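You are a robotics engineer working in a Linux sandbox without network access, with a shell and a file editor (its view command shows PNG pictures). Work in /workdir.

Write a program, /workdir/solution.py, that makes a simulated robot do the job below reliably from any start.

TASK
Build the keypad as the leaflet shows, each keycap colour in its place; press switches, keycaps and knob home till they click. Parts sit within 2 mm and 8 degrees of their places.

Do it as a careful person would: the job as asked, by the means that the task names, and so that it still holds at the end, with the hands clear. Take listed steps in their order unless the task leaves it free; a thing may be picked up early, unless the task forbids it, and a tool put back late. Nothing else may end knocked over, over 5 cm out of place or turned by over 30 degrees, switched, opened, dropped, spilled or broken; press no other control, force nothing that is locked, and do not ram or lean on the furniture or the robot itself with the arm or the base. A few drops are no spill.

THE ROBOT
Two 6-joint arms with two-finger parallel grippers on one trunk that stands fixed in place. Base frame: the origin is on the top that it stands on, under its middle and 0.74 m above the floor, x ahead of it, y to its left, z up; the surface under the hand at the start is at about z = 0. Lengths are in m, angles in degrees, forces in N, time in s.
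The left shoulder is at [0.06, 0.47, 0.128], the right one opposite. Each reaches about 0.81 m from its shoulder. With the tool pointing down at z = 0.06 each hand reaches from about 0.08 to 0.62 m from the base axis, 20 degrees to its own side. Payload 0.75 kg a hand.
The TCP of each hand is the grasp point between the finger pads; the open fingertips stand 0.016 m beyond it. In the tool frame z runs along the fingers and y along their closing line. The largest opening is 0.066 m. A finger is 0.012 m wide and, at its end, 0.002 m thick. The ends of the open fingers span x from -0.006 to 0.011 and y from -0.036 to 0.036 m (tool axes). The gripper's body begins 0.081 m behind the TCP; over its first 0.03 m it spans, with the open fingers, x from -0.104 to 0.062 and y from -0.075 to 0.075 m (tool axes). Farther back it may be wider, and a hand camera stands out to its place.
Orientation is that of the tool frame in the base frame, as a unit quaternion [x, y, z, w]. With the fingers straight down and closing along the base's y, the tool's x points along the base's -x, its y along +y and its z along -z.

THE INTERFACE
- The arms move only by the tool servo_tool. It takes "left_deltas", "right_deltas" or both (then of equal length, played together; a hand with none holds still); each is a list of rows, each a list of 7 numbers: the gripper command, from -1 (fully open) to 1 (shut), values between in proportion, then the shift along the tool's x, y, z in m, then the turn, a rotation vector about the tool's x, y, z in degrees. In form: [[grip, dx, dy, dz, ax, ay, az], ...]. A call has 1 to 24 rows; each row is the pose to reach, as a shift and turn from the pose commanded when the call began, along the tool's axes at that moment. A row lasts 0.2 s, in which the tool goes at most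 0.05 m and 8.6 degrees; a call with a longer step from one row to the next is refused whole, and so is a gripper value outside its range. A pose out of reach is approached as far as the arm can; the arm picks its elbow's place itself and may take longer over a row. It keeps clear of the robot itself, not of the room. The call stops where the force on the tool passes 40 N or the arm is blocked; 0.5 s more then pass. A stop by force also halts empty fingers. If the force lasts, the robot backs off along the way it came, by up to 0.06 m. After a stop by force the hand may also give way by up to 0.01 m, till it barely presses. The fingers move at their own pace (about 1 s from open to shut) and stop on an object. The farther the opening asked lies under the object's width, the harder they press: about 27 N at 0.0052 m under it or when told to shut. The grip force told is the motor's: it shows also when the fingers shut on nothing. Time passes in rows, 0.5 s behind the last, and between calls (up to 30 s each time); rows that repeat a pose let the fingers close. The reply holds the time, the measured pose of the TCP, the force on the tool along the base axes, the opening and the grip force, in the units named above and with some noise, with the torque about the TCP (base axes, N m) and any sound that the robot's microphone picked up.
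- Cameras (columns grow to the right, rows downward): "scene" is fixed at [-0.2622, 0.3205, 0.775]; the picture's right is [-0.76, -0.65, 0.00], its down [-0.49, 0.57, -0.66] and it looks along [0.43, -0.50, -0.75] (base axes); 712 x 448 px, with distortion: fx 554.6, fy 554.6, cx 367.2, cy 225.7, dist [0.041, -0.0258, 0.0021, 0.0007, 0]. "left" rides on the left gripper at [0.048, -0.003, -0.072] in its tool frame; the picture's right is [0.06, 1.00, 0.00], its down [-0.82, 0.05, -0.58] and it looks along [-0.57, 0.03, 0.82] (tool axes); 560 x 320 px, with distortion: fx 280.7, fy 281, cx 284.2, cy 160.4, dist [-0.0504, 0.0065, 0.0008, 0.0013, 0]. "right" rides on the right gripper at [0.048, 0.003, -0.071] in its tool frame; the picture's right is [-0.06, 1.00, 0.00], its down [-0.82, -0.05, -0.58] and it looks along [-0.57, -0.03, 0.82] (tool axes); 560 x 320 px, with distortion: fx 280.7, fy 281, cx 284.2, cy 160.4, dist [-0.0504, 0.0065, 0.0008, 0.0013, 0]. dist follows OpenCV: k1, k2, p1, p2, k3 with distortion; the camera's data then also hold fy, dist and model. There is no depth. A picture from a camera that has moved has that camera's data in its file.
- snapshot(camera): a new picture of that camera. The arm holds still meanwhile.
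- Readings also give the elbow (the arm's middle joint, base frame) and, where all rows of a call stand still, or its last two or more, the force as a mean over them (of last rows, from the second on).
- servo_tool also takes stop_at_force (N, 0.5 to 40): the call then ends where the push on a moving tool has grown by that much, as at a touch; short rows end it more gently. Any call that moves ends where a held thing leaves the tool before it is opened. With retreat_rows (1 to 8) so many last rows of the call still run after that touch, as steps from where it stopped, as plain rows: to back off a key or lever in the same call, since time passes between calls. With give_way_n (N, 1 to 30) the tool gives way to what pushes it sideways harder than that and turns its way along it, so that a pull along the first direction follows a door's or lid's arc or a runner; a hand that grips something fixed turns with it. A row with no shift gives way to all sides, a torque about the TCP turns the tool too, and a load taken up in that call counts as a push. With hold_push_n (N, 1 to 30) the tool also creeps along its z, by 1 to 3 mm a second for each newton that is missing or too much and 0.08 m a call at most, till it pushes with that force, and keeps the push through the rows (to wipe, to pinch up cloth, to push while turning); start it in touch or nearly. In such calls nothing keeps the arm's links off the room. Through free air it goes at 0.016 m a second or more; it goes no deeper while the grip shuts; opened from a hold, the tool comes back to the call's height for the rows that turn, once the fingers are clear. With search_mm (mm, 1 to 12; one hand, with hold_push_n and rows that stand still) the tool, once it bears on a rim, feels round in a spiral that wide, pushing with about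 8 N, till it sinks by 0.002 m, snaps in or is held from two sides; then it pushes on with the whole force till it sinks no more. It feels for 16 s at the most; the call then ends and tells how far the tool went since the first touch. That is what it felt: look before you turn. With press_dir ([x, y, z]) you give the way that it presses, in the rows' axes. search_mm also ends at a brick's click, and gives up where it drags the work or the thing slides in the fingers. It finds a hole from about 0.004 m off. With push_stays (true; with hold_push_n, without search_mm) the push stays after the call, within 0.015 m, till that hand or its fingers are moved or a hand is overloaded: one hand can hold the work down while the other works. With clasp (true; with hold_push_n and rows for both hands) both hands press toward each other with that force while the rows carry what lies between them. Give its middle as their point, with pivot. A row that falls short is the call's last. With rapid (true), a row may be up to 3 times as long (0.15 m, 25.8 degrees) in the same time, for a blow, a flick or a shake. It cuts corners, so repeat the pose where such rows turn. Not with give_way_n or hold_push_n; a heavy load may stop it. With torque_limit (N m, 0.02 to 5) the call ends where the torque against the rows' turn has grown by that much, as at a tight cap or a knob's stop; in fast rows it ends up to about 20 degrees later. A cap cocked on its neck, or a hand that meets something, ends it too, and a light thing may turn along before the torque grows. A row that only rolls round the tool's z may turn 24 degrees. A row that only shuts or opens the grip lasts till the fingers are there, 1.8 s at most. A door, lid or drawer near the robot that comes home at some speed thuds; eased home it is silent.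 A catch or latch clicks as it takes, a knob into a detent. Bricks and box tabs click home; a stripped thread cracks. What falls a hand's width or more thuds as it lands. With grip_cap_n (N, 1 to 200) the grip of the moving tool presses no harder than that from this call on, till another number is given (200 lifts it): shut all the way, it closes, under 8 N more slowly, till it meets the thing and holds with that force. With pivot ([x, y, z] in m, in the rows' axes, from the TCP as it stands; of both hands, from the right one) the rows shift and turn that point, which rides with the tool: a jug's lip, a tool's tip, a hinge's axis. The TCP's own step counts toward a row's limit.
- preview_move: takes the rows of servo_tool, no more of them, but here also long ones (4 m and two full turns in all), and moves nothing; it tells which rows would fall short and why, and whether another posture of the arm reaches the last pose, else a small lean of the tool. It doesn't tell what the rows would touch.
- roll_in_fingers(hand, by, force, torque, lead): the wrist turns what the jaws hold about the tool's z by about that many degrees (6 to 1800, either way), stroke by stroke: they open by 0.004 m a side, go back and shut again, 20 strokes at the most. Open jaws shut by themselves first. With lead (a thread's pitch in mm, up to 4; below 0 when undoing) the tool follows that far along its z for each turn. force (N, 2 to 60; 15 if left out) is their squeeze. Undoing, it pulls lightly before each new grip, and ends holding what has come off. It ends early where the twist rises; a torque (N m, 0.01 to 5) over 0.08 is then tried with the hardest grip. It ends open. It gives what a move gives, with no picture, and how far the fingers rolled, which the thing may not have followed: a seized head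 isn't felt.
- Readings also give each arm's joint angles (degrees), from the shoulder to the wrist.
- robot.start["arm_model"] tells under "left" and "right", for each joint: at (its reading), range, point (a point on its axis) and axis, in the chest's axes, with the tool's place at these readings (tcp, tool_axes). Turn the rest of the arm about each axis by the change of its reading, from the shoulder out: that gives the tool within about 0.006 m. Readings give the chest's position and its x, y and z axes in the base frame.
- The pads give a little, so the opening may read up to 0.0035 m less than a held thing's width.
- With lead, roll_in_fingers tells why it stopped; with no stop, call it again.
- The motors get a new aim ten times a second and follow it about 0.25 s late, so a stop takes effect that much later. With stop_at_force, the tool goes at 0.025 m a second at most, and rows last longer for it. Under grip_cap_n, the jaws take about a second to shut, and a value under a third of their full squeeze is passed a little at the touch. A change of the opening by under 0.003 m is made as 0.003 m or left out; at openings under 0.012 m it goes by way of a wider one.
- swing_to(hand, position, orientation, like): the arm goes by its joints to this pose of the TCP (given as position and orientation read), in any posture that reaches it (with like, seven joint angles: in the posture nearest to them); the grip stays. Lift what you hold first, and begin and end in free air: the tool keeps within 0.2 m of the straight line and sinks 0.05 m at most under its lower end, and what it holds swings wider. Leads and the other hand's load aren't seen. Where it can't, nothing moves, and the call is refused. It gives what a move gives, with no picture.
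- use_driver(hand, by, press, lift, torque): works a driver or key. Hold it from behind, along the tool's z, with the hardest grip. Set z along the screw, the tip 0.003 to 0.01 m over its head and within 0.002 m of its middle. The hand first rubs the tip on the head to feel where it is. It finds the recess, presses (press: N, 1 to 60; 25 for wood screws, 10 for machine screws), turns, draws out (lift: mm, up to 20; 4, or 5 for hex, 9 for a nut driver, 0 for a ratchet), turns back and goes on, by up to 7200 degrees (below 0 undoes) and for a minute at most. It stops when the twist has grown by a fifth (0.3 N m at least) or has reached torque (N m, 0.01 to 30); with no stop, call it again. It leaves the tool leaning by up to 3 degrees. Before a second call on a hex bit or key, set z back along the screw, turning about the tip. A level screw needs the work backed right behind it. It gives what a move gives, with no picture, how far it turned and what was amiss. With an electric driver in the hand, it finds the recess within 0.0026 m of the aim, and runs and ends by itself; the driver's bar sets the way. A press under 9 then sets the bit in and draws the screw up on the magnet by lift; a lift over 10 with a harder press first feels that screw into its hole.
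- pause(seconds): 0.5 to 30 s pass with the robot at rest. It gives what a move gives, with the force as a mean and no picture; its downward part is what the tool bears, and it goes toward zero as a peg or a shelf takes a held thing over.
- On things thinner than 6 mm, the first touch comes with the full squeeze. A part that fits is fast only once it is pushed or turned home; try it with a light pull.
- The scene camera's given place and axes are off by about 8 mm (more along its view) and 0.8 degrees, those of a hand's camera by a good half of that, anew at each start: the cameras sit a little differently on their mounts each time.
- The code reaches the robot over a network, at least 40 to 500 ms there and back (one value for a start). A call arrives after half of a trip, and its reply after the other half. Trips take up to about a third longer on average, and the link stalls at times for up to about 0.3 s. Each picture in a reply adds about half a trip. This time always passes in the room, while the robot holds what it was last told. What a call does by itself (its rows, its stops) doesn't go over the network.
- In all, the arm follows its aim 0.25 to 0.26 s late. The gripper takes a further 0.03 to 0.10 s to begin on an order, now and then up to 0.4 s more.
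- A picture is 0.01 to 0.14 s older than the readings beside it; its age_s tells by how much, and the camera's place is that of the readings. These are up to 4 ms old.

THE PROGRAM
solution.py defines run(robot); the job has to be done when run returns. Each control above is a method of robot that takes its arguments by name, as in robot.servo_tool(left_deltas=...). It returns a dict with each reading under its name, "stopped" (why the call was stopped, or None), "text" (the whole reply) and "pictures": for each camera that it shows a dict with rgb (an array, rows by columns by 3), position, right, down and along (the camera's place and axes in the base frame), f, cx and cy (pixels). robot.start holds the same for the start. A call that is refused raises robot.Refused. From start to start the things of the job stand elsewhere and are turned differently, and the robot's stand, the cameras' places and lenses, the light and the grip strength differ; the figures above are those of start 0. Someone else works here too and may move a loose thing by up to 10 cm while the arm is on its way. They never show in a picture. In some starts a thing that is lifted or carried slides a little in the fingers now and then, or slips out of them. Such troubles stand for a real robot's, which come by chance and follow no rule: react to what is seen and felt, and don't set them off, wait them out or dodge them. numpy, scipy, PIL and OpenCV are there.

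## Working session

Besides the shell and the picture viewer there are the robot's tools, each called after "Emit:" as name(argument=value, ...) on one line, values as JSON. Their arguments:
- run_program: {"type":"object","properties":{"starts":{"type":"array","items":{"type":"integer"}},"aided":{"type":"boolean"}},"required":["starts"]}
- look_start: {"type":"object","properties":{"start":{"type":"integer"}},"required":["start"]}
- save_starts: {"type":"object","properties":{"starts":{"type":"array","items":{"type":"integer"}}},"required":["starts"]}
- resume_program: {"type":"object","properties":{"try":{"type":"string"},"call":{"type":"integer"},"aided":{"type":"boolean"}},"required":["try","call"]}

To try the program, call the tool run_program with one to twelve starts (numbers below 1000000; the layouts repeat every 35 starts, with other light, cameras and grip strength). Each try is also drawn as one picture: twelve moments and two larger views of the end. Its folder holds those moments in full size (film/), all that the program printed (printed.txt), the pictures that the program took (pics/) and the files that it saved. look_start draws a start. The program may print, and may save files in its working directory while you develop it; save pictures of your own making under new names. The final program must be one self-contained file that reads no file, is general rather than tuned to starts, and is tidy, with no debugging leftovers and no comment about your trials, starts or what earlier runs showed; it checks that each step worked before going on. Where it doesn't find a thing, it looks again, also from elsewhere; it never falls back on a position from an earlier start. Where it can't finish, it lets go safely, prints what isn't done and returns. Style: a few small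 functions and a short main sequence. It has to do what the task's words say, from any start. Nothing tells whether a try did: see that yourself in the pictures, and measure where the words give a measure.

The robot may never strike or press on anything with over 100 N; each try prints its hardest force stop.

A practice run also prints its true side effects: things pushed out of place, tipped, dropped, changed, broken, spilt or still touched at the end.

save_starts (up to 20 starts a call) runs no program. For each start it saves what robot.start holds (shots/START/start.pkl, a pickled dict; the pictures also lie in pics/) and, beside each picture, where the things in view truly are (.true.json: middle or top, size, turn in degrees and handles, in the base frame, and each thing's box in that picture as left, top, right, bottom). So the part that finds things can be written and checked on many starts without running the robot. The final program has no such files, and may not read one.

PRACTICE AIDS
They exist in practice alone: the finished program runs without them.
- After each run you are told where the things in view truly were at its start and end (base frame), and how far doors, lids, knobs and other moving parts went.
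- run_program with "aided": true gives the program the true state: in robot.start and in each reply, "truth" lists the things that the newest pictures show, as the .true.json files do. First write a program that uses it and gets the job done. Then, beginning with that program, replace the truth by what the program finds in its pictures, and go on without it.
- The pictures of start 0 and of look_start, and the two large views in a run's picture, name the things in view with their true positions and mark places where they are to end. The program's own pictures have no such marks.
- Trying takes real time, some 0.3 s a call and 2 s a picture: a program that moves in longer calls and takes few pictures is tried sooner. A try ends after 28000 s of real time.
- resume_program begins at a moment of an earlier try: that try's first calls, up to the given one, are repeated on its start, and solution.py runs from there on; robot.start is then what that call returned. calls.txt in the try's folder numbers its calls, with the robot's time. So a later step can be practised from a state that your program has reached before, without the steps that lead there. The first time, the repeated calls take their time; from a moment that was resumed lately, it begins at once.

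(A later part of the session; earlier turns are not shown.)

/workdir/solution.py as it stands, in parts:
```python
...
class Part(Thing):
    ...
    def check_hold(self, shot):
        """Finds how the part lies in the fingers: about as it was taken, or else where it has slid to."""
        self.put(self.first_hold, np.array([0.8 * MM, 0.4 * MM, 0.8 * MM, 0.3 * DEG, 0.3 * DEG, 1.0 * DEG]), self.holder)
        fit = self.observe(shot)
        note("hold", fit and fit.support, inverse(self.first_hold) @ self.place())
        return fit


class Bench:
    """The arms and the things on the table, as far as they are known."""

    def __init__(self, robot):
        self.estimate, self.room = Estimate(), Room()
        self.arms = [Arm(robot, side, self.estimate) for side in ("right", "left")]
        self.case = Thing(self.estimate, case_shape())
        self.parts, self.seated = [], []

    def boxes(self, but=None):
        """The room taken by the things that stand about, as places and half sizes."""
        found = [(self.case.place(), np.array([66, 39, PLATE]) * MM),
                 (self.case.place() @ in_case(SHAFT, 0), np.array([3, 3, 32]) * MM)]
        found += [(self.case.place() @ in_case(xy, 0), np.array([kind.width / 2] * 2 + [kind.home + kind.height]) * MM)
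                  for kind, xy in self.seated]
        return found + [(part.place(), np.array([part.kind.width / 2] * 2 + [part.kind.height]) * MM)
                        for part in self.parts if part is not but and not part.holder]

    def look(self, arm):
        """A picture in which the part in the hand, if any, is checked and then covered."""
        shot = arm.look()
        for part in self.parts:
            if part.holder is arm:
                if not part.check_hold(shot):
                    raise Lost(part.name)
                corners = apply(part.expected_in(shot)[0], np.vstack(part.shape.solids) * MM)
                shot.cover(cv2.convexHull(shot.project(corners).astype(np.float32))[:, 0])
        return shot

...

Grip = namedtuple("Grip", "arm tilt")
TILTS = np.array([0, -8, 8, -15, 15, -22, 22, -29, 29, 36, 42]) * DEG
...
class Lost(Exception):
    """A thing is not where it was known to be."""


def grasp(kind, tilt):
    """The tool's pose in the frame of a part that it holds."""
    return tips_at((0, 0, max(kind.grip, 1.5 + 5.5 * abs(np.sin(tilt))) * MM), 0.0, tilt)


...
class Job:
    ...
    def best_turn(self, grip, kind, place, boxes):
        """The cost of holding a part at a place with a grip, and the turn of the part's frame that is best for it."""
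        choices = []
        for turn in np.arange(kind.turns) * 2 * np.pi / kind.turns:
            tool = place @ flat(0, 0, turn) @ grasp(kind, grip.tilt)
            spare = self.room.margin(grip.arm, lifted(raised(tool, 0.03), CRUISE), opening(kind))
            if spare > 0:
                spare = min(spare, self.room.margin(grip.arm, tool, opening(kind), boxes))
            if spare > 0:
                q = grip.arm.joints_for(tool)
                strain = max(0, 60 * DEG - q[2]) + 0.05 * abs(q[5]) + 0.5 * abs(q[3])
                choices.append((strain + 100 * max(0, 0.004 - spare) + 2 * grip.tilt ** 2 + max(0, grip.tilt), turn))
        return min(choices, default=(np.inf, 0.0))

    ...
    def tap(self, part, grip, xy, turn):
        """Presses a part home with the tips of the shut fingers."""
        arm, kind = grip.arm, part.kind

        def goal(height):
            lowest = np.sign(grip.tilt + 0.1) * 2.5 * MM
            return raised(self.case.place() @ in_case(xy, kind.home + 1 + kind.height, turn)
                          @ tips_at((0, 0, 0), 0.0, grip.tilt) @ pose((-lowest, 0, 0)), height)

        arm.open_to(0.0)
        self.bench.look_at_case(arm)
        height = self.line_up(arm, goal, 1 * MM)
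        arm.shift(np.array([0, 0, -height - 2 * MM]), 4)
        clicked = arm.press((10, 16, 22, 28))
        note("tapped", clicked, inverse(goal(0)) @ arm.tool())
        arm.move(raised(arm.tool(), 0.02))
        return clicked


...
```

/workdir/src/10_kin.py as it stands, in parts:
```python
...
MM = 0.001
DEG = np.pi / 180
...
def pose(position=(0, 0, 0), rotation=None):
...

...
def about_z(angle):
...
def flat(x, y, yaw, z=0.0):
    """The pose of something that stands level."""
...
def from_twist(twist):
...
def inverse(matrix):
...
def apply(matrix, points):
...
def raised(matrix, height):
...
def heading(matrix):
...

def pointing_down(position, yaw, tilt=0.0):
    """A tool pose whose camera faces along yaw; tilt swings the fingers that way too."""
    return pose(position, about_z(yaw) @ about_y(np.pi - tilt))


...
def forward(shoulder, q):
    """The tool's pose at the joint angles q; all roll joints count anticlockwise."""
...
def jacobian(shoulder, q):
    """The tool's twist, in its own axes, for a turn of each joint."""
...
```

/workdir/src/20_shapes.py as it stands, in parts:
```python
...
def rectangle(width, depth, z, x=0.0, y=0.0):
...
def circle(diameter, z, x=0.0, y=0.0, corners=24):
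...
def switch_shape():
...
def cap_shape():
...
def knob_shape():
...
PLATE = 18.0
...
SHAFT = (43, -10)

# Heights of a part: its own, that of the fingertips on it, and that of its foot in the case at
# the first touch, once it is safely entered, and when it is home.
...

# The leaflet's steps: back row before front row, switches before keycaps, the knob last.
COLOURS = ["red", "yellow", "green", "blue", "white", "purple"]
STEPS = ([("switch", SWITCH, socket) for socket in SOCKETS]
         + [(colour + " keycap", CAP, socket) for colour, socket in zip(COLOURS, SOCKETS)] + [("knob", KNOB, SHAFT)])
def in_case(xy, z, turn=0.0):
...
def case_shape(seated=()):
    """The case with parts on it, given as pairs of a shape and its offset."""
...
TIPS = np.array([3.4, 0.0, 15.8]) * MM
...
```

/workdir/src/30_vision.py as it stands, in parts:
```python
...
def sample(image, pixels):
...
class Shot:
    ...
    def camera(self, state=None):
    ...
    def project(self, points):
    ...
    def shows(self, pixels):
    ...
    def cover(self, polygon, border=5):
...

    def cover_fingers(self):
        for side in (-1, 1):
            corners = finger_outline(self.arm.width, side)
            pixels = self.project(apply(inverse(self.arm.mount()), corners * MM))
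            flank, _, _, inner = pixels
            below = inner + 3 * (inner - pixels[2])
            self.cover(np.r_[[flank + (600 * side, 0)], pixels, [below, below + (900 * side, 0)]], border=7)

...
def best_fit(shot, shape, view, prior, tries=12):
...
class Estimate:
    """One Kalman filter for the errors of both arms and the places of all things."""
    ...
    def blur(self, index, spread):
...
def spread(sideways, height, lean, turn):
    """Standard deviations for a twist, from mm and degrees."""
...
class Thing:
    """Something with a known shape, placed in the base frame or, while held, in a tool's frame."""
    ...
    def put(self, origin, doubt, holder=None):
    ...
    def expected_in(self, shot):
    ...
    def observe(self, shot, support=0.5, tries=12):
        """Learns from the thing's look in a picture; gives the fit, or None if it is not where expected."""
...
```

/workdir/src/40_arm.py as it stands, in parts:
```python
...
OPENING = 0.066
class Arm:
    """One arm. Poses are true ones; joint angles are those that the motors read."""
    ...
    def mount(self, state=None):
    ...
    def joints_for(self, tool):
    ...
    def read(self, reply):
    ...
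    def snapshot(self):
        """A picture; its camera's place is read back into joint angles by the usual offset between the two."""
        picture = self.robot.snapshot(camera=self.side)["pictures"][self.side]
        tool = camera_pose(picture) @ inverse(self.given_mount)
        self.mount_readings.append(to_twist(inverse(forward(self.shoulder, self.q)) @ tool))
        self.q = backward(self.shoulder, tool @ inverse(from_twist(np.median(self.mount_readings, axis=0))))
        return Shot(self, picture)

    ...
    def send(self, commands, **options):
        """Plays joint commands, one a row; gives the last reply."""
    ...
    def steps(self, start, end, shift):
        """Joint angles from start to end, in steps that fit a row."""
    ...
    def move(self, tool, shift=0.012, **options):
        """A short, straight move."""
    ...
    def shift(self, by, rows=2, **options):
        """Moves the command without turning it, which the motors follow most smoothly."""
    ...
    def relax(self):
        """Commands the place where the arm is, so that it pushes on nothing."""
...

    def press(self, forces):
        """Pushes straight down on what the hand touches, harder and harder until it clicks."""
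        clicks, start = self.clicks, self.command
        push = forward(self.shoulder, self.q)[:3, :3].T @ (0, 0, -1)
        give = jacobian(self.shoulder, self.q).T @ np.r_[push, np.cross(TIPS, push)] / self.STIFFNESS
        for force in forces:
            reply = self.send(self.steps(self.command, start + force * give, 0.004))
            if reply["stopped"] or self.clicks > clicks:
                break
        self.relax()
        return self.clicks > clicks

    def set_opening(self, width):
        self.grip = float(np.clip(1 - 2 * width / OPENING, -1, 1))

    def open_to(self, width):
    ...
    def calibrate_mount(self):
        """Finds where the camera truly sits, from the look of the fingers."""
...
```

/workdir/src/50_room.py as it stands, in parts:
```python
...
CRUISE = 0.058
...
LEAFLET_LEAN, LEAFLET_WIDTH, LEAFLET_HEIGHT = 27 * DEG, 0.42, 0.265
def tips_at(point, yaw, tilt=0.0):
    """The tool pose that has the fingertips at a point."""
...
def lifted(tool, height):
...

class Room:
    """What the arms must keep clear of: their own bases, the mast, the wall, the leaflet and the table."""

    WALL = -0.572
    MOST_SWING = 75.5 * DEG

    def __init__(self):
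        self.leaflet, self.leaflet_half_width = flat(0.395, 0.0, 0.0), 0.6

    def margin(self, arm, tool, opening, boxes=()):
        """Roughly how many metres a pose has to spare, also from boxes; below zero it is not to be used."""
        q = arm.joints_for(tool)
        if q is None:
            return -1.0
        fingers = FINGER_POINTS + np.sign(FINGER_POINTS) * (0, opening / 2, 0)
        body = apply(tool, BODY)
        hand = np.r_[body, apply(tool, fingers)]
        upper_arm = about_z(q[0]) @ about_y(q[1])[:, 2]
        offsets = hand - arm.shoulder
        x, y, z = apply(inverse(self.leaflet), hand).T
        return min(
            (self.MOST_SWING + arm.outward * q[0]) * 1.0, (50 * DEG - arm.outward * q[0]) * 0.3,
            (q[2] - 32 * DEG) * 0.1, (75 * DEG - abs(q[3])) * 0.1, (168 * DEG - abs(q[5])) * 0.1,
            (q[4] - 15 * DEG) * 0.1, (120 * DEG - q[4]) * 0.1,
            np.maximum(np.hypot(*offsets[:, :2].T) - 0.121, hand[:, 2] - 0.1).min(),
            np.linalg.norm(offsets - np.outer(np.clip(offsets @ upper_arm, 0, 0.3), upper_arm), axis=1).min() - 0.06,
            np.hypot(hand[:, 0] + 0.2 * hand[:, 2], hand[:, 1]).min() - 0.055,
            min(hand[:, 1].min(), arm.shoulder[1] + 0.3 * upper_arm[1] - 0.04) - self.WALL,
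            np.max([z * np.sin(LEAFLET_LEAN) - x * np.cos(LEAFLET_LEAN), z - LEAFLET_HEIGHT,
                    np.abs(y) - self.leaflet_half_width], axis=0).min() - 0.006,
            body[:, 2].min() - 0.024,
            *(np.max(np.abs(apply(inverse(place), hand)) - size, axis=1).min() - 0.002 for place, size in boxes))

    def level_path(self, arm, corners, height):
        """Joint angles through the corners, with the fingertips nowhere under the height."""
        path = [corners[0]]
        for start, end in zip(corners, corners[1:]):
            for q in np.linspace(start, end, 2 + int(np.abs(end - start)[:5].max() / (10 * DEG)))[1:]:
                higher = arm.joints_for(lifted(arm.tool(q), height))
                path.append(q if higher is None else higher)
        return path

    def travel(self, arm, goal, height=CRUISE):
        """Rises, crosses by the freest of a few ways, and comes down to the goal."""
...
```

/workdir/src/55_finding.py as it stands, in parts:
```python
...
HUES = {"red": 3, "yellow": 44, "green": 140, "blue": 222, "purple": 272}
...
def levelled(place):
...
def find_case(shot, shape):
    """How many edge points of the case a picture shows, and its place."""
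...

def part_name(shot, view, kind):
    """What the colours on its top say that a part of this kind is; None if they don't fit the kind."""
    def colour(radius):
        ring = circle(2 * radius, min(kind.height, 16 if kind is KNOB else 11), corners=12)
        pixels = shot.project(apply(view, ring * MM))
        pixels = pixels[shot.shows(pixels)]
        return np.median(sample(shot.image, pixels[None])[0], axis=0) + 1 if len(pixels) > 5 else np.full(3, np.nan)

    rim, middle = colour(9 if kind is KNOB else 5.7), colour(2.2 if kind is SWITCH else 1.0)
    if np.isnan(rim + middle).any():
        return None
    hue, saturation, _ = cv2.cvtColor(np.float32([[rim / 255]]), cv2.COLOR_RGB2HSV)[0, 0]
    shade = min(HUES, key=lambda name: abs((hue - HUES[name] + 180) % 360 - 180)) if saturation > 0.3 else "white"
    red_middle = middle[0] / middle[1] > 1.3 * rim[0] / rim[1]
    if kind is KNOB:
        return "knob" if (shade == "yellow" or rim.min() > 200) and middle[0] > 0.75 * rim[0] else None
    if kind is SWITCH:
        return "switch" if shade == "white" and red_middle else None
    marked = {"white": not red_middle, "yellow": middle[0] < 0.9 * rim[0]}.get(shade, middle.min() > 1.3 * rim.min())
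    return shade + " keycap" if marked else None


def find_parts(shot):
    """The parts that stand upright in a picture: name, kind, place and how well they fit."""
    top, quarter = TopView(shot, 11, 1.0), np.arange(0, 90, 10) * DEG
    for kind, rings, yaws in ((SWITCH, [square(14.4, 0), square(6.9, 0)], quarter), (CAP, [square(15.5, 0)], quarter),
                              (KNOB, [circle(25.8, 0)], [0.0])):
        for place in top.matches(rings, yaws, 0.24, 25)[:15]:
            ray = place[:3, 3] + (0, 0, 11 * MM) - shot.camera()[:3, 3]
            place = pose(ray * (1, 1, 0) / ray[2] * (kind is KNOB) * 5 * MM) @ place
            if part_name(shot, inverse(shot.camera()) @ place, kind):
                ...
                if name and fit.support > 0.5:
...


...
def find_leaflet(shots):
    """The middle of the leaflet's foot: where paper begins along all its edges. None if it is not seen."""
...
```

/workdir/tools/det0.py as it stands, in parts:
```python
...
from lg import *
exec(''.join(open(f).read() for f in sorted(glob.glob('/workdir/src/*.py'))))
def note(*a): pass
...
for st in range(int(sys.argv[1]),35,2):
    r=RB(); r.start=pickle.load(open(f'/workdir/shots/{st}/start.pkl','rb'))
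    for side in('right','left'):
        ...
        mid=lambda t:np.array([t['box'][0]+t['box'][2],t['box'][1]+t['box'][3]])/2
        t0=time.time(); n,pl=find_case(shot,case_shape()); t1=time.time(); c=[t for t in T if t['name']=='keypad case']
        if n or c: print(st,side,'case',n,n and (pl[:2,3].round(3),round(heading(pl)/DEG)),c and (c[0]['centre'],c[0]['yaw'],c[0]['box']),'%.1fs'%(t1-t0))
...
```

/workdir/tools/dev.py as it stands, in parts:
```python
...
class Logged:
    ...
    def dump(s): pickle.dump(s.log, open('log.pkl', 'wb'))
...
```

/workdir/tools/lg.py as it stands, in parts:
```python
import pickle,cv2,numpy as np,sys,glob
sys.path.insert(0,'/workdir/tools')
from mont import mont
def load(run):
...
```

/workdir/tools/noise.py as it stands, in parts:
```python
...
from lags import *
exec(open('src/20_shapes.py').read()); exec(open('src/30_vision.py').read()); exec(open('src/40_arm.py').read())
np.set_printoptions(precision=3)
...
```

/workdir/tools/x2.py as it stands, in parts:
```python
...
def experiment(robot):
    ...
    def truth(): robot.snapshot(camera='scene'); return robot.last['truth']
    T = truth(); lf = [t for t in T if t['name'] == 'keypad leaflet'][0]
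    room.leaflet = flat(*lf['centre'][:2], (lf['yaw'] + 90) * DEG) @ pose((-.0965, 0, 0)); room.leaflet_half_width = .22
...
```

```bash
cd /workdir; python - <<'E'
s=open('src/55_finding.py').read()
a=s.index('def part_name'); b=s.index('def find_parts')
s=s[:a]+'''def colours_at(shot, view, points):
    """The colours of those points (mm) that the picture shows, if that is most of them."""
    pixels = shot.project(apply(view, points * MM))
    shown = shot.shows(pixels)
    return sample(shot.image, pixels[shown][None])[0].clip(1) if shown.mean() > 0.55 else np.full((1, 3), np.nan)


def part_name(shot, view, kind):
    """What the colours on its top say that a part of this kind is; None if they don't fit the kind."""
    top, radius = (16, 9) if kind is KNOB else (11, 5.2) if kind is SWITCH else (10, 6)
    rim = np.median(colours_at(shot, view, circle(2 * radius, top)), axis=0)
    middle = np.mean(colours_at(shot, view, np.vstack([circle(size, top) for size in (2, 4, 6)])), axis=0)
    if np.isnan(rim + middle).any():
        return None
    hue, saturation, _ = cv2.cvtColor(np.float32([[rim / 255]]), cv2.COLOR_RGB2HSV)[0, 0]
    shade = min(HUES, key=lambda name: abs((hue - HUES[name] + 180) % 360 - 180)) if saturation > 0.33 else "white"
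    red_middle, darker = middle[0] / middle[1] > 1.3 * rim[0] / rim[1], middle[0] / rim[0]
    if kind is KNOB:
        return "knob" if (shade == "yellow" or rim.min() > 170) and darker > 0.9 else None
    if kind is SWITCH:
        return "switch" if shade == "white" and red_middle else None
    marks = {"white": not red_middle and 0.65 < darker < 0.97, "yellow": darker < 0.92}
    return shade + " keycap" if marks.get(shade, middle.min() > 1.3 * rim.min()) else None


'''+s[b:]
open('src/55_finding.py','w').write(s)

s=open('src/50_room.py').read()
s=s.replace('''        self.leaflet, self.leaflet_half_width = flat(0.395, 0.0, 0.0), 0.6
''','''        self.leaflets = [(flat(0.395, 0.0, 0.0), 0.6), (flat(0.415, 0.47, 0.0), 0.275)]
''')
s=s.replace('''        x, y, z = apply(inverse(self.leaflet), hand).T
''','')
s=s.replace('''            np.max([z * np.sin(LEAFLET_LEAN) - x * np.cos(LEAFLET_LEAN), z - LEAFLET_HEIGHT,
                    np.abs(y) - self.leaflet_half_width], axis=0).min() - 0.006,
''','''            *(before_leaflet(apply(inverse(foot), hand), half_width) - 0.006 for foot, half_width in self.leaflets),
''')
s=s.replace('''class Room:''','''def before_leaflet(points, half_width):
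    """How far points keep from a leaflet, in the frame of the middle of its foot."""
    x, y, z = points.T
    return np.max([z * np.sin(LEAFLET_LEAN) - x * np.cos(LEAFLET_LEAN), z - LEAFLET_HEIGHT, np.abs(y) - half_width], axis=0).min()


class Room:''')
s=s.replace("the wall, the leaflet and the table","the wall, the leaflets and the table")
s=s.replace('''    def level_path(''','''    def vantage(self, arm, point, distance, slant=0.0, yaw=None):
        """The pose from which the camera sees a point, as nearly as can be at that slant and facing that way."""
        choices = []
        for turn in np.arange(0, 360, 20) * DEG:
            for lean in np.array([0, 12, 24, 36, 48]) * DEG:
                tool = pointing_down(point - distance * about_z(turn) @ (np.sin(lean), 0, -np.cos(lean)), turn, lean - 25 * DEG)
                tool = lifted(tool @ pose(-arm.mount()[:3, 3]), CRUISE)
                if self.margin(arm, tool, OPENING) > 0.002:
                    wrong_way = 0.1 * np.abs(arm.joints_for(tool) - arm.q).max() if yaw is None else 1 - np.cos(turn - yaw)
                    choices.append((abs(lean - slant) + wrong_way, tool))
        return min(choices, key=lambda choice: choice[0], default=(0, None))[1]

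    def level_path(''')
open('src/50_room.py','w').write(s)

s=open('src/30_vision.py').read()
s=s.replace('''    def cover_fingers(self):''','''    def cover_solid(self, view, corners, border=5):
        """Covers the convex solid with these corners, which it samples, as they may lie behind the camera."""
        points = apply(view, (corners[:, None] + (corners - corners[:, None]) * np.linspace(0, 1, 9)[:, None, None, None]).reshape(-1, 3))
        pixels = self.project(points[points[:, 2] > 0.02]).astype(np.float32)
        if len(pixels):
            self.cover(cv2.convexHull(pixels)[:, 0], border)

    def cover_fingers(self):''')
open('src/30_vision.py','w').write(s)
E
cat > src/60_bench.py <<'E'


# ---------------------------------------------------------------- the bench

SPOTS = [(x, y) for x, way in ((0.40, 1), (0.25, -1), (0.10, 1)) for y in (-0.45, -0.25, -0.05, 0.15)[::way] if (x, y) != (0.10, -0.45)]
LOOKOUT = 0.25


class Lost(Exception):
    """A thing is not where it was known to be."""

    def __init__(self, thing):
        super().__init__()
        self.thing = thing


class Stuck(Exception):
    """The job can't be taken further."""


class Part(Thing):
    def __init__(self, estimate, name, kind, place, trust):
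        super().__init__(estimate, kind.shape)
        self.name, self.kind, self.trust, self.grip, self.hold = name, kind, trust, None, None
        self.put(place, spread(5, 0.2, 0.1, 4))

    def check_hold(self, shot):
        """Finds how the part lies in the fingers: about as it was taken, or else where it has slid to."""
        usual, wide = np.array([[0.8, 0.4, 0.8, 0.3, 0.3, 1], [3, 0.5, 3, 0.5, 8, 1]]) * np.repeat([MM, DEG], 3)
        fits = []
        for doubt in (wide, usual):
            self.put(self.hold, doubt, self.holder)
            fits.append(best_fit(shot, self.shape, *self.expected_in(shot)[:2], 30 if doubt is wide else 4))
        if fits[0].matched > 1.2 * fits[1].matched + 3 and fits[0].support > 0.6:
            self.hold = self.hold @ from_twist(fits[0].twist)
            note("SLID", from_twist(fits[0].twist), fits[0].matched, fits[1].matched)
            self.put(self.hold, usual, self.holder)
        fit = self.observe(shot, support=0.4, tries=4)
        note("hold", fit and fit.support, inverse(self.hold) @ self.place(), self.holder.width * 1000)
        return fit


class Bench:
    """The arms and the things on the table, as far as they are known."""

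    def __init__(self, robot):
        self.estimate, self.room = Estimate(), Room()
        self.arms = [Arm(robot, side, self.estimate) for side in ("right", "left")]
        self.case, self.case_known = Thing(self.estimate, case_shape()), False
        self.parts, self.seated = [], []
        self.arm, self.calibrated = self.arms[0], []

    def boxes(self, but=None):
        """The room taken by the things that stand about, as places and half sizes."""
        found = [(self.case.place(), np.array([66, 39, PLATE]) * MM),
                 (self.case.place() @ in_case(SHAFT, 0), np.array([3, 3, 32]) * MM)]
        found += [(self.case.place() @ in_case(xy, 0), np.array([kind.width / 2] * 2 + [kind.home + kind.height]) * MM)
                  for kind, xy in self.seated]
        return found + [(part.place(), np.array([part.kind.width / 2] * 2 + [part.kind.height]) * MM)
                        for part in self.parts if part is not but and not part.holder]

    def held(self):
        return next((part for part in self.parts if part.holder), None)

    def forget(self, thing):
        if thing is self.case:
            self.case_known = False
        else:
            self.parts.remove(thing)

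    def add_seated(self, part, xy):
        self.parts.remove(part)
        self.seated.append((part.kind, xy))
        self.case.shape = case_shape([(kind.shape, (*xy, kind.home)) for kind, xy in self.seated])

    # the arms

    def park(self, arm):
        self.room.travel(arm, pointing_down((0.33, 0.44 * arm.outward, 0.2), 0.0), height=0.12)

    def use(self, arm):
        """Makes an arm the working one; at its first use it is calibrated."""
        if arm is not self.arm:
            self.park(self.arm)
            self.arm = arm
        if arm not in self.calibrated:
            self.calibrated.append(arm)
            arm.calibrate_mount()
            if self.case_known and not self.study(self.case, 0.2, 5):
                raise Lost(self.case)

    # looking

    def look(self):
        """A picture in which the part in the hand, if any, is checked and then covered."""
        shot, part = self.arm.look(), self.held()
        if part:
            if self.arm.width < (part.kind.width - 6) * MM:
                raise Lost(part)
            part.check_hold(shot)
            shot.cover_solid(part.expected_in(shot)[0], np.vstack(part.shape.solids) * MM)
        return shot

    def look_from_above(self, xy, distance, slant=0.0, yaw=None):
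        tool = self.room.vantage(self.arm, np.r_[xy, 0.01], distance, slant, yaw)
        if tool is not None:
            self.room.travel(self.arm, tool)
        return self.look()

    def study(self, thing, distance, views):
        """Looks at a thing from several sides, which also calibrates the arm; tells whether it was there."""
        seen = 0
        for view in range(views):
            shot = self.look_from_above(thing.place()[:2, 3], distance, 24 * DEG, heading(self.arm.tool()) + np.pi + 1.3 * (view > 0))
            fit = thing.observe(shot, 0.6, tries=40)
            note("study", fit and fit.support, fit and fit.matched, self.estimate.mean[self.arm.index[:9]] / DEG)
            seen += fit is not None
            if view == 1 and not seen:
                break
        return seen > views / 2

    def look_at_case(self):
        """Follows the case, which a touch may have nudged."""
        shot = self.look()
        for nudge in (0.3, 4):
            self.estimate.blur(self.case.index, spread(nudge, 0, 0, 0.6 * nudge))
            fit = self.case.observe(shot, 0.55)
            if fit:
                note("case", fit.support, fit.matched, fit.twist[:3] / MM)
                return shot
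        raise Lost(self.case)

    def cover_leaflets(self, shot):
        for foot, half_width in self.room.leaflets:
            if half_width < 0.3:
                board = np.array([(z * np.tan(LEAFLET_LEAN), y, z) for z in (0, LEAFLET_HEIGHT) for y in (-half_width, half_width)])
                shot.cover_solid(inverse(shot.camera()) @ foot, board, 1)

    def spot_case(self, shots, views):
        """Takes the likeliest case in these pictures, if a closer look bears it out."""
        found = sorted(((*find_case(shot, self.case.shape), shot) for shot in shots), key=lambda item: -item[0])
        for matched, place, shot in found[:3]:
            note("spot case", matched, place)
            if matched > 120 and not self.case_known:
                self.case.put(place, spread(25, 0.2, 0.05, 5))
                self.case_known = bool(self.case.observe(shot, 0.6, tries=40)) and self.study(self.case, 0.17, views)

    def spot_parts(self, shots):
        """Adds the parts that these pictures show and that are not known yet."""
        sightings = []
        for shot in shots:
            shot.cover_solid(inverse(shot.camera()) @ self.case.place(), np.r_[rectangle(134, 80, 0), rectangle(134, 80, PLATE),
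                                                                               rectangle(114, 60, 37)] * MM, 1)
            sightings += find_parts(shot)
        trusts = [sum(support for other, _, at, support in sightings if other == name and distance_between(at, place) < 0.012)
                  for name, _, place, _ in sightings]
        for trust, (name, kind, place, _) in sorted(zip(trusts, sightings), key=lambda item: -item[0] - item[1][3]):
            if all(part.holder or distance_between(part.place(), place) > 0.018 for part in self.parts):
                self.parts.append(Part(self.estimate, name, kind, place, trust))
                note("found", name, trust, place[:2, 3] * 1000)

    def survey(self):
        """Looks over the whole bench: for the case, which calibrates the arm, then for the leaflet and the parts."""
        self.park(self.arms[1])
        self.use(self.arm)
        shots = [self.look_from_above(spot, LOOKOUT) for spot in SPOTS]
        self.spot_case(shots, 4)
        self.search(lambda: self.case_known, self.case.place()[:2, 3], "the keypad case")
        for shot in shots:
            self.case.observe(shot, 0.7)
        foot = find_leaflet(shots)
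        if foot is not None:
            self.room.leaflets[0] = (foot, LEAFLET_WIDTH / 2 + 0.004)
        for shot in shots:
            self.cover_leaflets(shot)
        self.spot_parts(shots)

    def search(self, found, near, what):
        """Looks around, first near a place, then everywhere and from other sides, until a thing is found."""
        spots = sorted(SPOTS, key=lambda spot: np.linalg.norm(spot - near))
        views = [(near, LOOKOUT, 0.0, None)] + [(spot, LOOKOUT, 0.0, None) for spot in spots]
        views += [(spot + shift, 0.19, 24 * DEG, yaw) for shift, yaw in ((np.array([0.04, 0.07]), 2.5), (np.array([-0.03, -0.05]), -1.0))
                  for spot in spots]
        for view in views:
            if found():
                return
            if not self.held():
                self.arm.set_opening(OPENING)
            shot = self.look_from_above(*view)
            self.cover_leaflets(shot)
            if self.case_known:
                self.spot_parts([shot])
            else:
                self.spot_case([shot], 2)
        if not found():
            raise Stuck(what + " was not found")
E
python - <<'E'
s=open('/workdir/src/10_kin.py').read()
s=s.replace('''def pointing_down(''','''def distance_between(first, second):
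    return np.linalg.norm(first[:2, 3] - second[:2, 3])


def pointing_down(''')
open('/workdir/src/10_kin.py','w').write(s)
E
cat > src/70_job.py <<'E'


# ---------------------------------------------------------------- the job

Grip = namedtuple("Grip", "arm tilt")
TILTS = np.array([0, -8, 8, -15, 15, -22, 22, -29, 29, 36, 42]) * DEG
RESTS = [(x, y) for x in np.arange(0.19, 0.4, 0.04) for y in np.arange(-0.4, 0.11, 0.05)]
HOVER = 47 * MM


def grasp(kind, tilt):
    """The tool's pose in the frame of a part that it holds."""
    return tips_at((0, 0, max(kind.grip, 1.5 + 5.5 * abs(np.sin(tilt))) * MM), 0.0, tilt)


def opening(kind):
    return (kind.width + 11) * MM


class Job:
    def __init__(self, robot):
        self.bench = Bench(robot)
        self.room, self.case = self.bench.room, self.bench.case
        self.grips = [Grip(arm, tilt) for arm in self.bench.arms for tilt in TILTS]
        self.last_seen = np.array([0.25, -0.15])

    # planning

    def best_turn(self, grip, kind, place, boxes):
        """The cost of holding a part at a place with a grip, and the turn of the part's frame that is best for it."""
        choices, boxes = [], [box for box in boxes if distance_between(box[0], place) < 0.2]
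        for turn in np.arange(kind.turns) * 2 * np.pi / kind.turns:
            tool = place @ flat(0, 0, turn) @ grasp(kind, grip.tilt)
            spare = self.room.margin(grip.arm, lifted(raised(tool, 0.03), CRUISE), opening(kind))
            if spare > 0:
                spare = min(spare, self.room.margin(grip.arm, tool, opening(kind), boxes))
            if spare > 0:
                q = grip.arm.joints_for(tool)
                strain = max(0, 60 * DEG - q[2]) + 0.05 * abs(q[5]) + 0.5 * abs(q[3])
                choices.append((strain + 100 * max(0, 0.004 - spare) + 2 * grip.tilt ** 2 + max(0, grip.tilt), turn))
        return min(choices, default=(np.inf, 0.0))

    def costs(self, kind, place, but=None):
        boxes = self.bench.boxes(but)
        return np.array([self.best_turn(grip, kind, place, boxes)[0] for grip in self.grips])

    def plan(self, parts, xy, straight=True):
        """Which part to take with which grip, and where to rest it for another grip if it can't go straight in."""
        kind, other_arm = parts[0].kind, np.array([0.4 * (grip.arm is not self.bench.arm) for grip in self.grips])
        seating = self.costs(kind, self.case.place() @ in_case(xy, kind.home + 4))
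        taking = np.array([np.where([grip == part.grip for grip in self.grips], 0, np.inf) if part.holder
                           else self.costs(kind, part.place(), part) + other_arm + 1 / part.trust for part in parts])
        ways = [(taking + (seating if straight else np.inf), None)]
        if ways[0][0].min() > taking.min() + seating.min() + 2:
            for rest in (flat(x, y, yaw * DEG) for x, y in RESTS for yaw in (0, 45)[:1 + (kind is not KNOB)]):
                if all(np.max(np.abs(apply(inverse(place), rest[:3, 3])) - size) > 0.028 for place, size in self.bench.boxes()):
                    resting = self.costs(kind, rest)
                    ways.append((taking + resting + (resting + seating).min() + 1.5, rest))
        table, rest = min(ways, key=lambda way: way[0].min())
        if not np.isfinite(table.min()):
            raise Stuck("the " + parts[0].name + " or its place is out of reach")
        which, how = np.unravel_index(table.argmin(), table.shape)
        note("PLAN", parts[which].name, self.grips[how].arm.side, self.grips[how].tilt / DEG, table.min(), rest)
        return parts[which], self.grips[how], rest

    # skills

    def pick(self, part, grip):
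        self.bench.use(grip.arm)
        arm, kind = grip.arm, part.kind
        turn = self.best_turn(grip, kind, part.place(), self.bench.boxes(part))[1]
        hold = inverse(grasp(kind, grip.tilt))

        def tool(height):
            return raised(part.place() @ flat(0, 0, turn) @ inverse(hold), height)

        def confirm():
            shot = self.bench.look()
            fit = part.observe(shot, tries=30)
            note("confirm", fit and fit.support, fit and fit.twist[:3] / MM, fit and part_name(shot, fit.view, kind))
            return fit and part_name(shot, fit.view, kind)

        arm.set_opening(opening(kind) + 0.012)
        self.room.travel(arm, lifted(tool(0), 0.05))
        names = [confirm()]
        if names[0] is None and not self.bench.study(part, 0.15, 1):
            raise Lost(part)
        arm.set_opening(opening(kind))
        self.room.travel(arm, tool(0.02)) if names[0] is None else arm.move(tool(0.02))
        names.append(confirm())
        if part.name not in names:
            raise Lost(part)
        arm.move(tool(0), 0.004)
        arm.open_to(0)
        note("grasp", inverse(tool(0)) @ arm.tool(), arm.width * 1000)
        hold[[0, 2], 3] = (inverse(arm.tool()) @ part.place())[[0, 2], 3]
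        part.grip, part.hold = grip, hold
        part.put(hold, np.zeros(6), arm)
        arm.move(raised(arm.tool(), 0.02))
        self.bench.look()

    def let_go(self, part):
        arm = part.holder
        place = arm.tool() @ part.place()
        arm.open_to(opening(part.kind) - 0.003)
        part.put(levelled(place), spread(2, 0.2, 0.1, 4))
        arm.move(raised(arm.tool(), 0.028))

    def put_down(self, part, rest):
        arm = part.holder
        turn = self.best_turn(part.grip, part.kind, rest, self.bench.boxes())[1]
        self.room.travel(arm, raised(rest @ flat(0, 0, turn) @ inverse(part.place()), 0.03))
        self.bench.look()
        arm.move(raised(rest @ flat(0, 0, turn) @ inverse(part.place()), 0.006))
        arm.shift(np.array([0, 0, -(arm.tool() @ part.place())[2, 3] - 3 * MM]), 5)
        note("rest", arm.tool() @ part.place(), arm.force)
        arm.relax()
        self.let_go(part)

    def line_up(self, arm, goal, within):
        """Comes down to just over goal(0) until the fingertips are that near to its axis; gives the height left."""
        lead = np.zeros(3)
        for attempt in range(6):
            arm.move(pose(lead) @ goal(8 * MM), 0.004)
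            arm.move(pose(lead) @ goal(2.5 * MM), 0.0015)
            miss = apply(arm.tool(), TIPS) - apply(goal(2.5 * MM), TIPS)
            note("line", miss / MM)
            if np.hypot(*miss[:2]) < within * (1 + 0.15 * attempt):
                break
            lead -= 0.4 * miss * (1, 1, 0)
        return miss[2] + 2.5 * MM

    def seat(self, part, xy):
        """Sets the held part into its place and presses it home; tells whether it went in."""
        arm, kind, clicks = part.holder, part.kind, part.holder.clicks
        turn = self.best_turn(part.grip, kind, self.case.place() @ in_case(xy, kind.home + 4), self.bench.boxes())[1]
        aim = np.zeros(2)

        def goal(height):
            return raised(self.case.place() @ in_case(xy, kind.mouth, turn) @ pose((*aim, 0)) @ inverse(part.place()), height)

        def foot():
            self.bench.look_at_case()
            place = inverse(self.case.place() @ in_case(xy, 0, turn)) @ arm.tool() @ part.place()
            return place[:3, 3] / MM

        self.room.travel(arm, goal(HOVER - kind.mouth * MM))
        foot()
        for attempt in range(8):
            arm.move(goal(8 * MM), 0.006)
            foot()
            height = self.line_up(arm, goal, kind.within * MM)
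            arm.shift(np.array([0, 0, -height - (kind.mouth - kind.entered + 3.5) * MM]), 6)
            *miss, depth = foot()
            note("down", np.r_[miss, depth], arm.force, arm.clicks - clicks)
            if depth < kind.entered or kind is CAP and np.hypot(*miss) < 1.1:
                if arm.clicks == clicks:
                    arm.press(kind.press)
                note("pressed", arm.clicks - clicks, foot())
                if arm.clicks > clicks or foot()[2] < kind.entered - 0.5:
                    break
            if arm.clicks > clicks:
                break
            arm.relax()
            aim = 0.5 * aim - 0.35 * np.clip(miss, -1, 1) * MM
        else:
            arm.move(goal(HOVER - kind.mouth * MM))
            return False
        arm.relax()
        self.let_go(part)
        self.bench.add_seated(part, xy)
        for attempt in range(3):
            if arm.clicks == clicks:
                self.tap(arm, kind, self.case.place() @ in_case(xy, 0, turn), part.grip.tilt, xy, turn)
        note("SEATED", part.name, arm.clicks - clicks)
        return True

    def tap(self, arm, kind, place, tilt, xy, turn):
        """Presses a part home with the tips of the shut fingers."""
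        clicks = arm.clicks

        def goal(height):
            lowest_corner = np.sign(tilt + 0.1) * 2.5 * MM
            return raised(self.case.place() @ in_case(xy, kind.home + 1 + kind.height, turn)
                          @ tips_at((0, 0, 0), 0.0, tilt) @ pose((-lowest_corner, 0, 0)), height)

        arm.open_to(0.0)
        self.bench.look_at_case()
        arm.shift(np.array([0, 0, -self.line_up(arm, goal, 1 * MM) - 2 * MM]), 4)
        if arm.clicks == clicks:
            arm.press(35)
        note("tapped", arm.clicks - clicks, inverse(goal(0)) @ arm.tool())
        arm.relax()
        arm.move(raised(arm.tool(), 0.02))

    def fit_part(self, name, xy):
        """One step of the leaflet: finds, takes and seats a part, and starts anew where something is not as expected."""
        bench, straight = self.bench, True

        def candidates():
            return [bench.held()] if bench.held() else [part for part in bench.parts if part.name == name]

        for attempt in range(12):
            try:
                bench.search(lambda: bench.case_known, self.case.place()[:2, 3], "the keypad case")
                bench.search(candidates, self.last_seen, "the " + name)
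                part, grip, rest = self.plan(candidates(), xy, straight)
                if not part.holder:
                    self.last_seen = part.place()[:2, 3]
                    self.pick(part, grip)
                if rest is not None:
                    self.put_down(part, rest)
                elif self.seat(part, xy):
                    return
                straight = rest is not None
            except Lost as lost:
                note("LOST", getattr(lost.thing, "name", "case"))
                bench.forget(lost.thing)
                straight = True
        raise Stuck("the " + name + " would not go in")


def run(robot):
    job, done = Job(robot), 0
    try:
        job.bench.survey()
        for name, _, xy in STEPS:
            job.fit_part(name, xy)
            done += 1
    except Stuck as reason:
        print("Stopped:", reason, "- not done:", ", ".join(name for name, _, _ in STEPS[done:]))
    job.bench.park(job.bench.arm)
E
python - <<'E'
s=open('/workdir/src/20_shapes.py').read()
a=s.index('# Heights of a part'); b=s.index("# The leaflet's steps")
s=s[:a]+'''# grip: the height of the fingertips over the part's foot. mouth, entered, home: the height of that foot in the case at the
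# first touch, once it is safely in, and after the click. within: how well it is lined up. press: newtons while it is held.
Kind = namedtuple("Kind", "shape width height grip mouth entered home within press turns")
SWITCH = Kind(switch_shape(), 15.6, 15, grip=7.5, mouth=PLATE, entered=15.8, home=13.2, within=0.55, press=15, turns=4)
CAP = Kind(cap_shape(), 17.6, 10, grip=3, mouth=28.2, entered=26.6, home=25, within=0.8, press=30, turns=4)
KNOB = Kind(knob_shape(), 26.1, 16, grip=6, mouth=32, entered=27, home=21, within=0.7, press=35, turns=12)

'''+s[b:]
open('/workdir/src/20_shapes.py','w').write(s)
s=open('/workdir/src/40_arm.py').read()
a=s.index('    def press('); b=s.index("    def set_opening")
s=s[:a]+'''    def press(self, most):
        """Pushes straight down on what the hand touches, harder and harder, until it clicks or with that many newtons."""
        clicks, start = self.clicks, self.command
        push = forward(self.shoulder, self.q)[:3, :3].T @ (0, 0, -1)
        give = jacobian(self.shoulder, self.q).T @ np.r_[push, np.cross(TIPS, push)] / self.STIFFNESS
        for force in range(5, most + 1, 5):
            rows = self.steps(self.command, start + force * give, 0.004)
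            reply = self.send(rows + rows[-1:] * 2)
            note("  push", force, self.force, reply["stopped"])
            if reply["stopped"] or self.clicks > clicks or np.linalg.norm(self.force) > 31:
                break
        self.relax()

'''+s[b:]
s=s.replace('''        picture = self.robot.snapshot(camera=self.side)["pictures"][self.side]
''','''        reply = self.robot.snapshot(camera=self.side)
        picture, self.clicks = reply["pictures"][self.side], self.clicks + ("heard: snap" in reply["text"])
''')
open('/workdir/src/40_arm.py','w').write(s)
E
cat > tools/common.py <<'E'
_run = run
def run(robot):
    global ROBOT
    ROBOT = robot = Logged(robot)
    try: _run(robot)
    finally: robot.dump(); print('.' * 2000)
E
cat > tools/plans.py <<'E'
# feasibility of every part and seat in every layout, from the truth
import sys,pickle,json,time; sys.path.insert(0,'/workdir/tools')
from lg import *
exec(''.join(open(f).read() for f in sorted(glob.glob('/workdir/src/*.py'))))
def note(*a): pass
class RB: pass
def things(s):
    out={}
    for f in glob.glob(f'/workdir/shots/{s}/pics/*.true.json'):
        for t in json.load(open(f))['things']: out[(t['name'],tuple(t['centre']))]=t
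    return list(out.values())
for st in map(int,sys.argv[1:]):
    r=RB(); r.start=pickle.load(open(f'/workdir/shots/{st}/start.pkl','rb')); job=Job(r); b=job.bench; T=things(st); b.room.leaflets[0]=(flat(.6,0,0),.2); t0=time.time()
    for t in T:
        P=flat(*t['centre'][:2],t['yaw']*DEG)
        if t['name']=='keypad case': b.case.put(P,np.zeros(6))
        if t['name']=='keypad leaflet': b.room.leaflets[0]=(P@flat(0,0,np.pi/2)@pose((-.0965,0,0)),.214)
        for name,kind,_ in STEPS[5:]:
            if name in t['name']: b.parts.append(Part(b.estimate,name,kind,P,3))
    out=[]
    for name,kind,xy in STEPS:
        for k in range(3):
            c=[p for p in b.parts if p.name==name]
            if not c: out.append('?'); b.seated.append((kind,xy)); break
            try: p,g,rest=job.plan(c,xy)
            except Stuck: out.append('STUCK(%s,%.1f,%.1f)'%(name,min(job.costs(kind,p.place(),p).min() for p in c),job.costs(kind,b.case.place()@in_case(xy,kind.home+4)).min())); b.seated.append((kind,xy)); break
            b.arm=g.arm; out.append('%s%d%s'%(g.arm.side[0].upper().replace('R',''),round(g.tilt/DEG),'>' if rest is not None else ''))
            if rest is None: b.parts.remove(p); b.seated.append((kind,xy)); break
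            p.put(rest,np.zeros(6))
    print(st,' '.join(out),'%.0fs'%(time.time()-t0),flush=True)
E
export OMP_NUM_THREADS=1; python tools/plans.py $(seq 0 2 34) > out/a.txt 2>&1 & python tools/plans.py $(seq 1 2 34) > out/b.txt 2>&1; wait; cat out/a.txt out/b.txt | sort -n
```

```text
0 L0 L0 L-8 0> L0 0> L0 -15> L0 0> L0 42> L0 36> L0 L-22 0> L0 L-15 -8> L0 24s
1 0 0 -8 -22 -22 36 0 -15 0 0 -8 -22 0 1s
2 0 0 0 0 -8 L-29 0 -8 0 0 0 0 0 1s
3 0 0 0 L0 L0 -29 0 0 0 -15 0 -22 -29 1s
4 0 0 0 -8 -8 L0> 0 0 0 0 0 0 0 0 3s
5 0 0 0 -8 -8 -29 -29 0 0 0 0 0 0 1s
6 -8 -8 0 L-8 L-22 -22 -15 -8 0 22 -29 -22 -8 1s
7 0 0 0 0 L0 -15 STUCK(red keycap,inf,0.0) 0 0 0 0 ? -15 1s
8 0 0 0 0 0 0 0 0 0 STUCK(blue keycap,inf,0.0) 0 -22 0 1s
9 -15 -8 0 -8 -22 L-29> 0 -15 -8 0 -8 -22 0 0 3s
10 0 0 0 0 -8 -15 0 0 0 0 0 0 -8 1s
11 -8 0 0 -8 L0 L0 -8 0 -22 0 0 0 0 1s
12 0 0 0 -15 -22 L0> 0 0 0 0 0 0 0 -8 3s
13 -8 -8 0 -15 -22 L0> -8 -8 -8 0 -22 -15 -8 0 3s
14 0 0 0 L-8 L-22 -29 0 0 0 0 0 -22 -15 1s
15 0 0 0 0 -8 L-15> 0 0 0 0 0 0 0 -15 3s
16 0 0 0 0 -8 -15 0 0 -22 0 0 0 0 1s
17 0 0 0 -8 0 L8 L-22 STUCK(yellow keycap,inf,0.0) -8 0 -22 -8 0 1s
18 0 0 0 -22 L-8 L-8 0 -15 -8 0 0 0 0 1s
19 0 0 0 0 -8 -22 0 0 0 -8 0 0 0 1s
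20 0 0 0 0 L0 -22 -29 8 0 0 0 -15 0 1s
21 -8 0 -8 L-15 L-22 ? -15 -8 0 -8 -22 0 0 1s
22 0 L0 L-8 L-22 -15 ? 0 0 -8 0 STUCK(white keycap,inf,0.1) -22 -22 1s
23 -8 0 0 -29 -22 -22 -8 0 -22 -29 -22 -22 -8 1s
24 0 0 0 0 -8 -15 -15 0 0 0 STUCK(white keycap,inf,0.1) 0 0 1s
25 42 -29 -22 36 -29 -22 42 -29 -22 36 36 -22 -8 5s
26 0 0 0 0 0 L0> 0 -8 -8 0 0 0 0 -15 3s
27 0 0 0 -8 0 -22 0 0 0 0 0 -8 -8 1s
28 0 0 -8 0 0 L0 0 L0 -8 0 0 -8 L-8 1s
29 36 STUCK(switch,0.0,inf) STUCK(switch,0.0,inf) 42 STUCK(switch,0.0,inf) STUCK(switch,0.0,inf) 36 STUCK(yellow keycap,0.0,inf) STUCK(green keycap,0.0,inf) 42 STUCK(white keycap,0.0,inf) STUCK(purple keycap,0.0,inf) STUCK(knob,0.0,inf) 6s
30 -15 -22 -15 -22 STUCK(switch,0.0,inf) STUCK(switch,0.0,inf) -29 -22 -15 STUCK(blue keycap,0.0,inf) STUCK(white keycap,0.0,inf) STUCK(purple keycap,0.0,inf) -8 1s
31 0 0 8 L-8 L-8 -22 0 0 0 0 0 0 0 1s
32 -8 L-8 L-15 L-15 L22 0> L-29 -8 -22 L-15 22 0> L-22 0> L-29 -22 9s
33 -15 -8 0 -15 -8 22 -15 -8 -8 -15 -8 -8 0 1s
34 0 0 0 0 0 0 0 0 0 0 0 -8 0 1s
```

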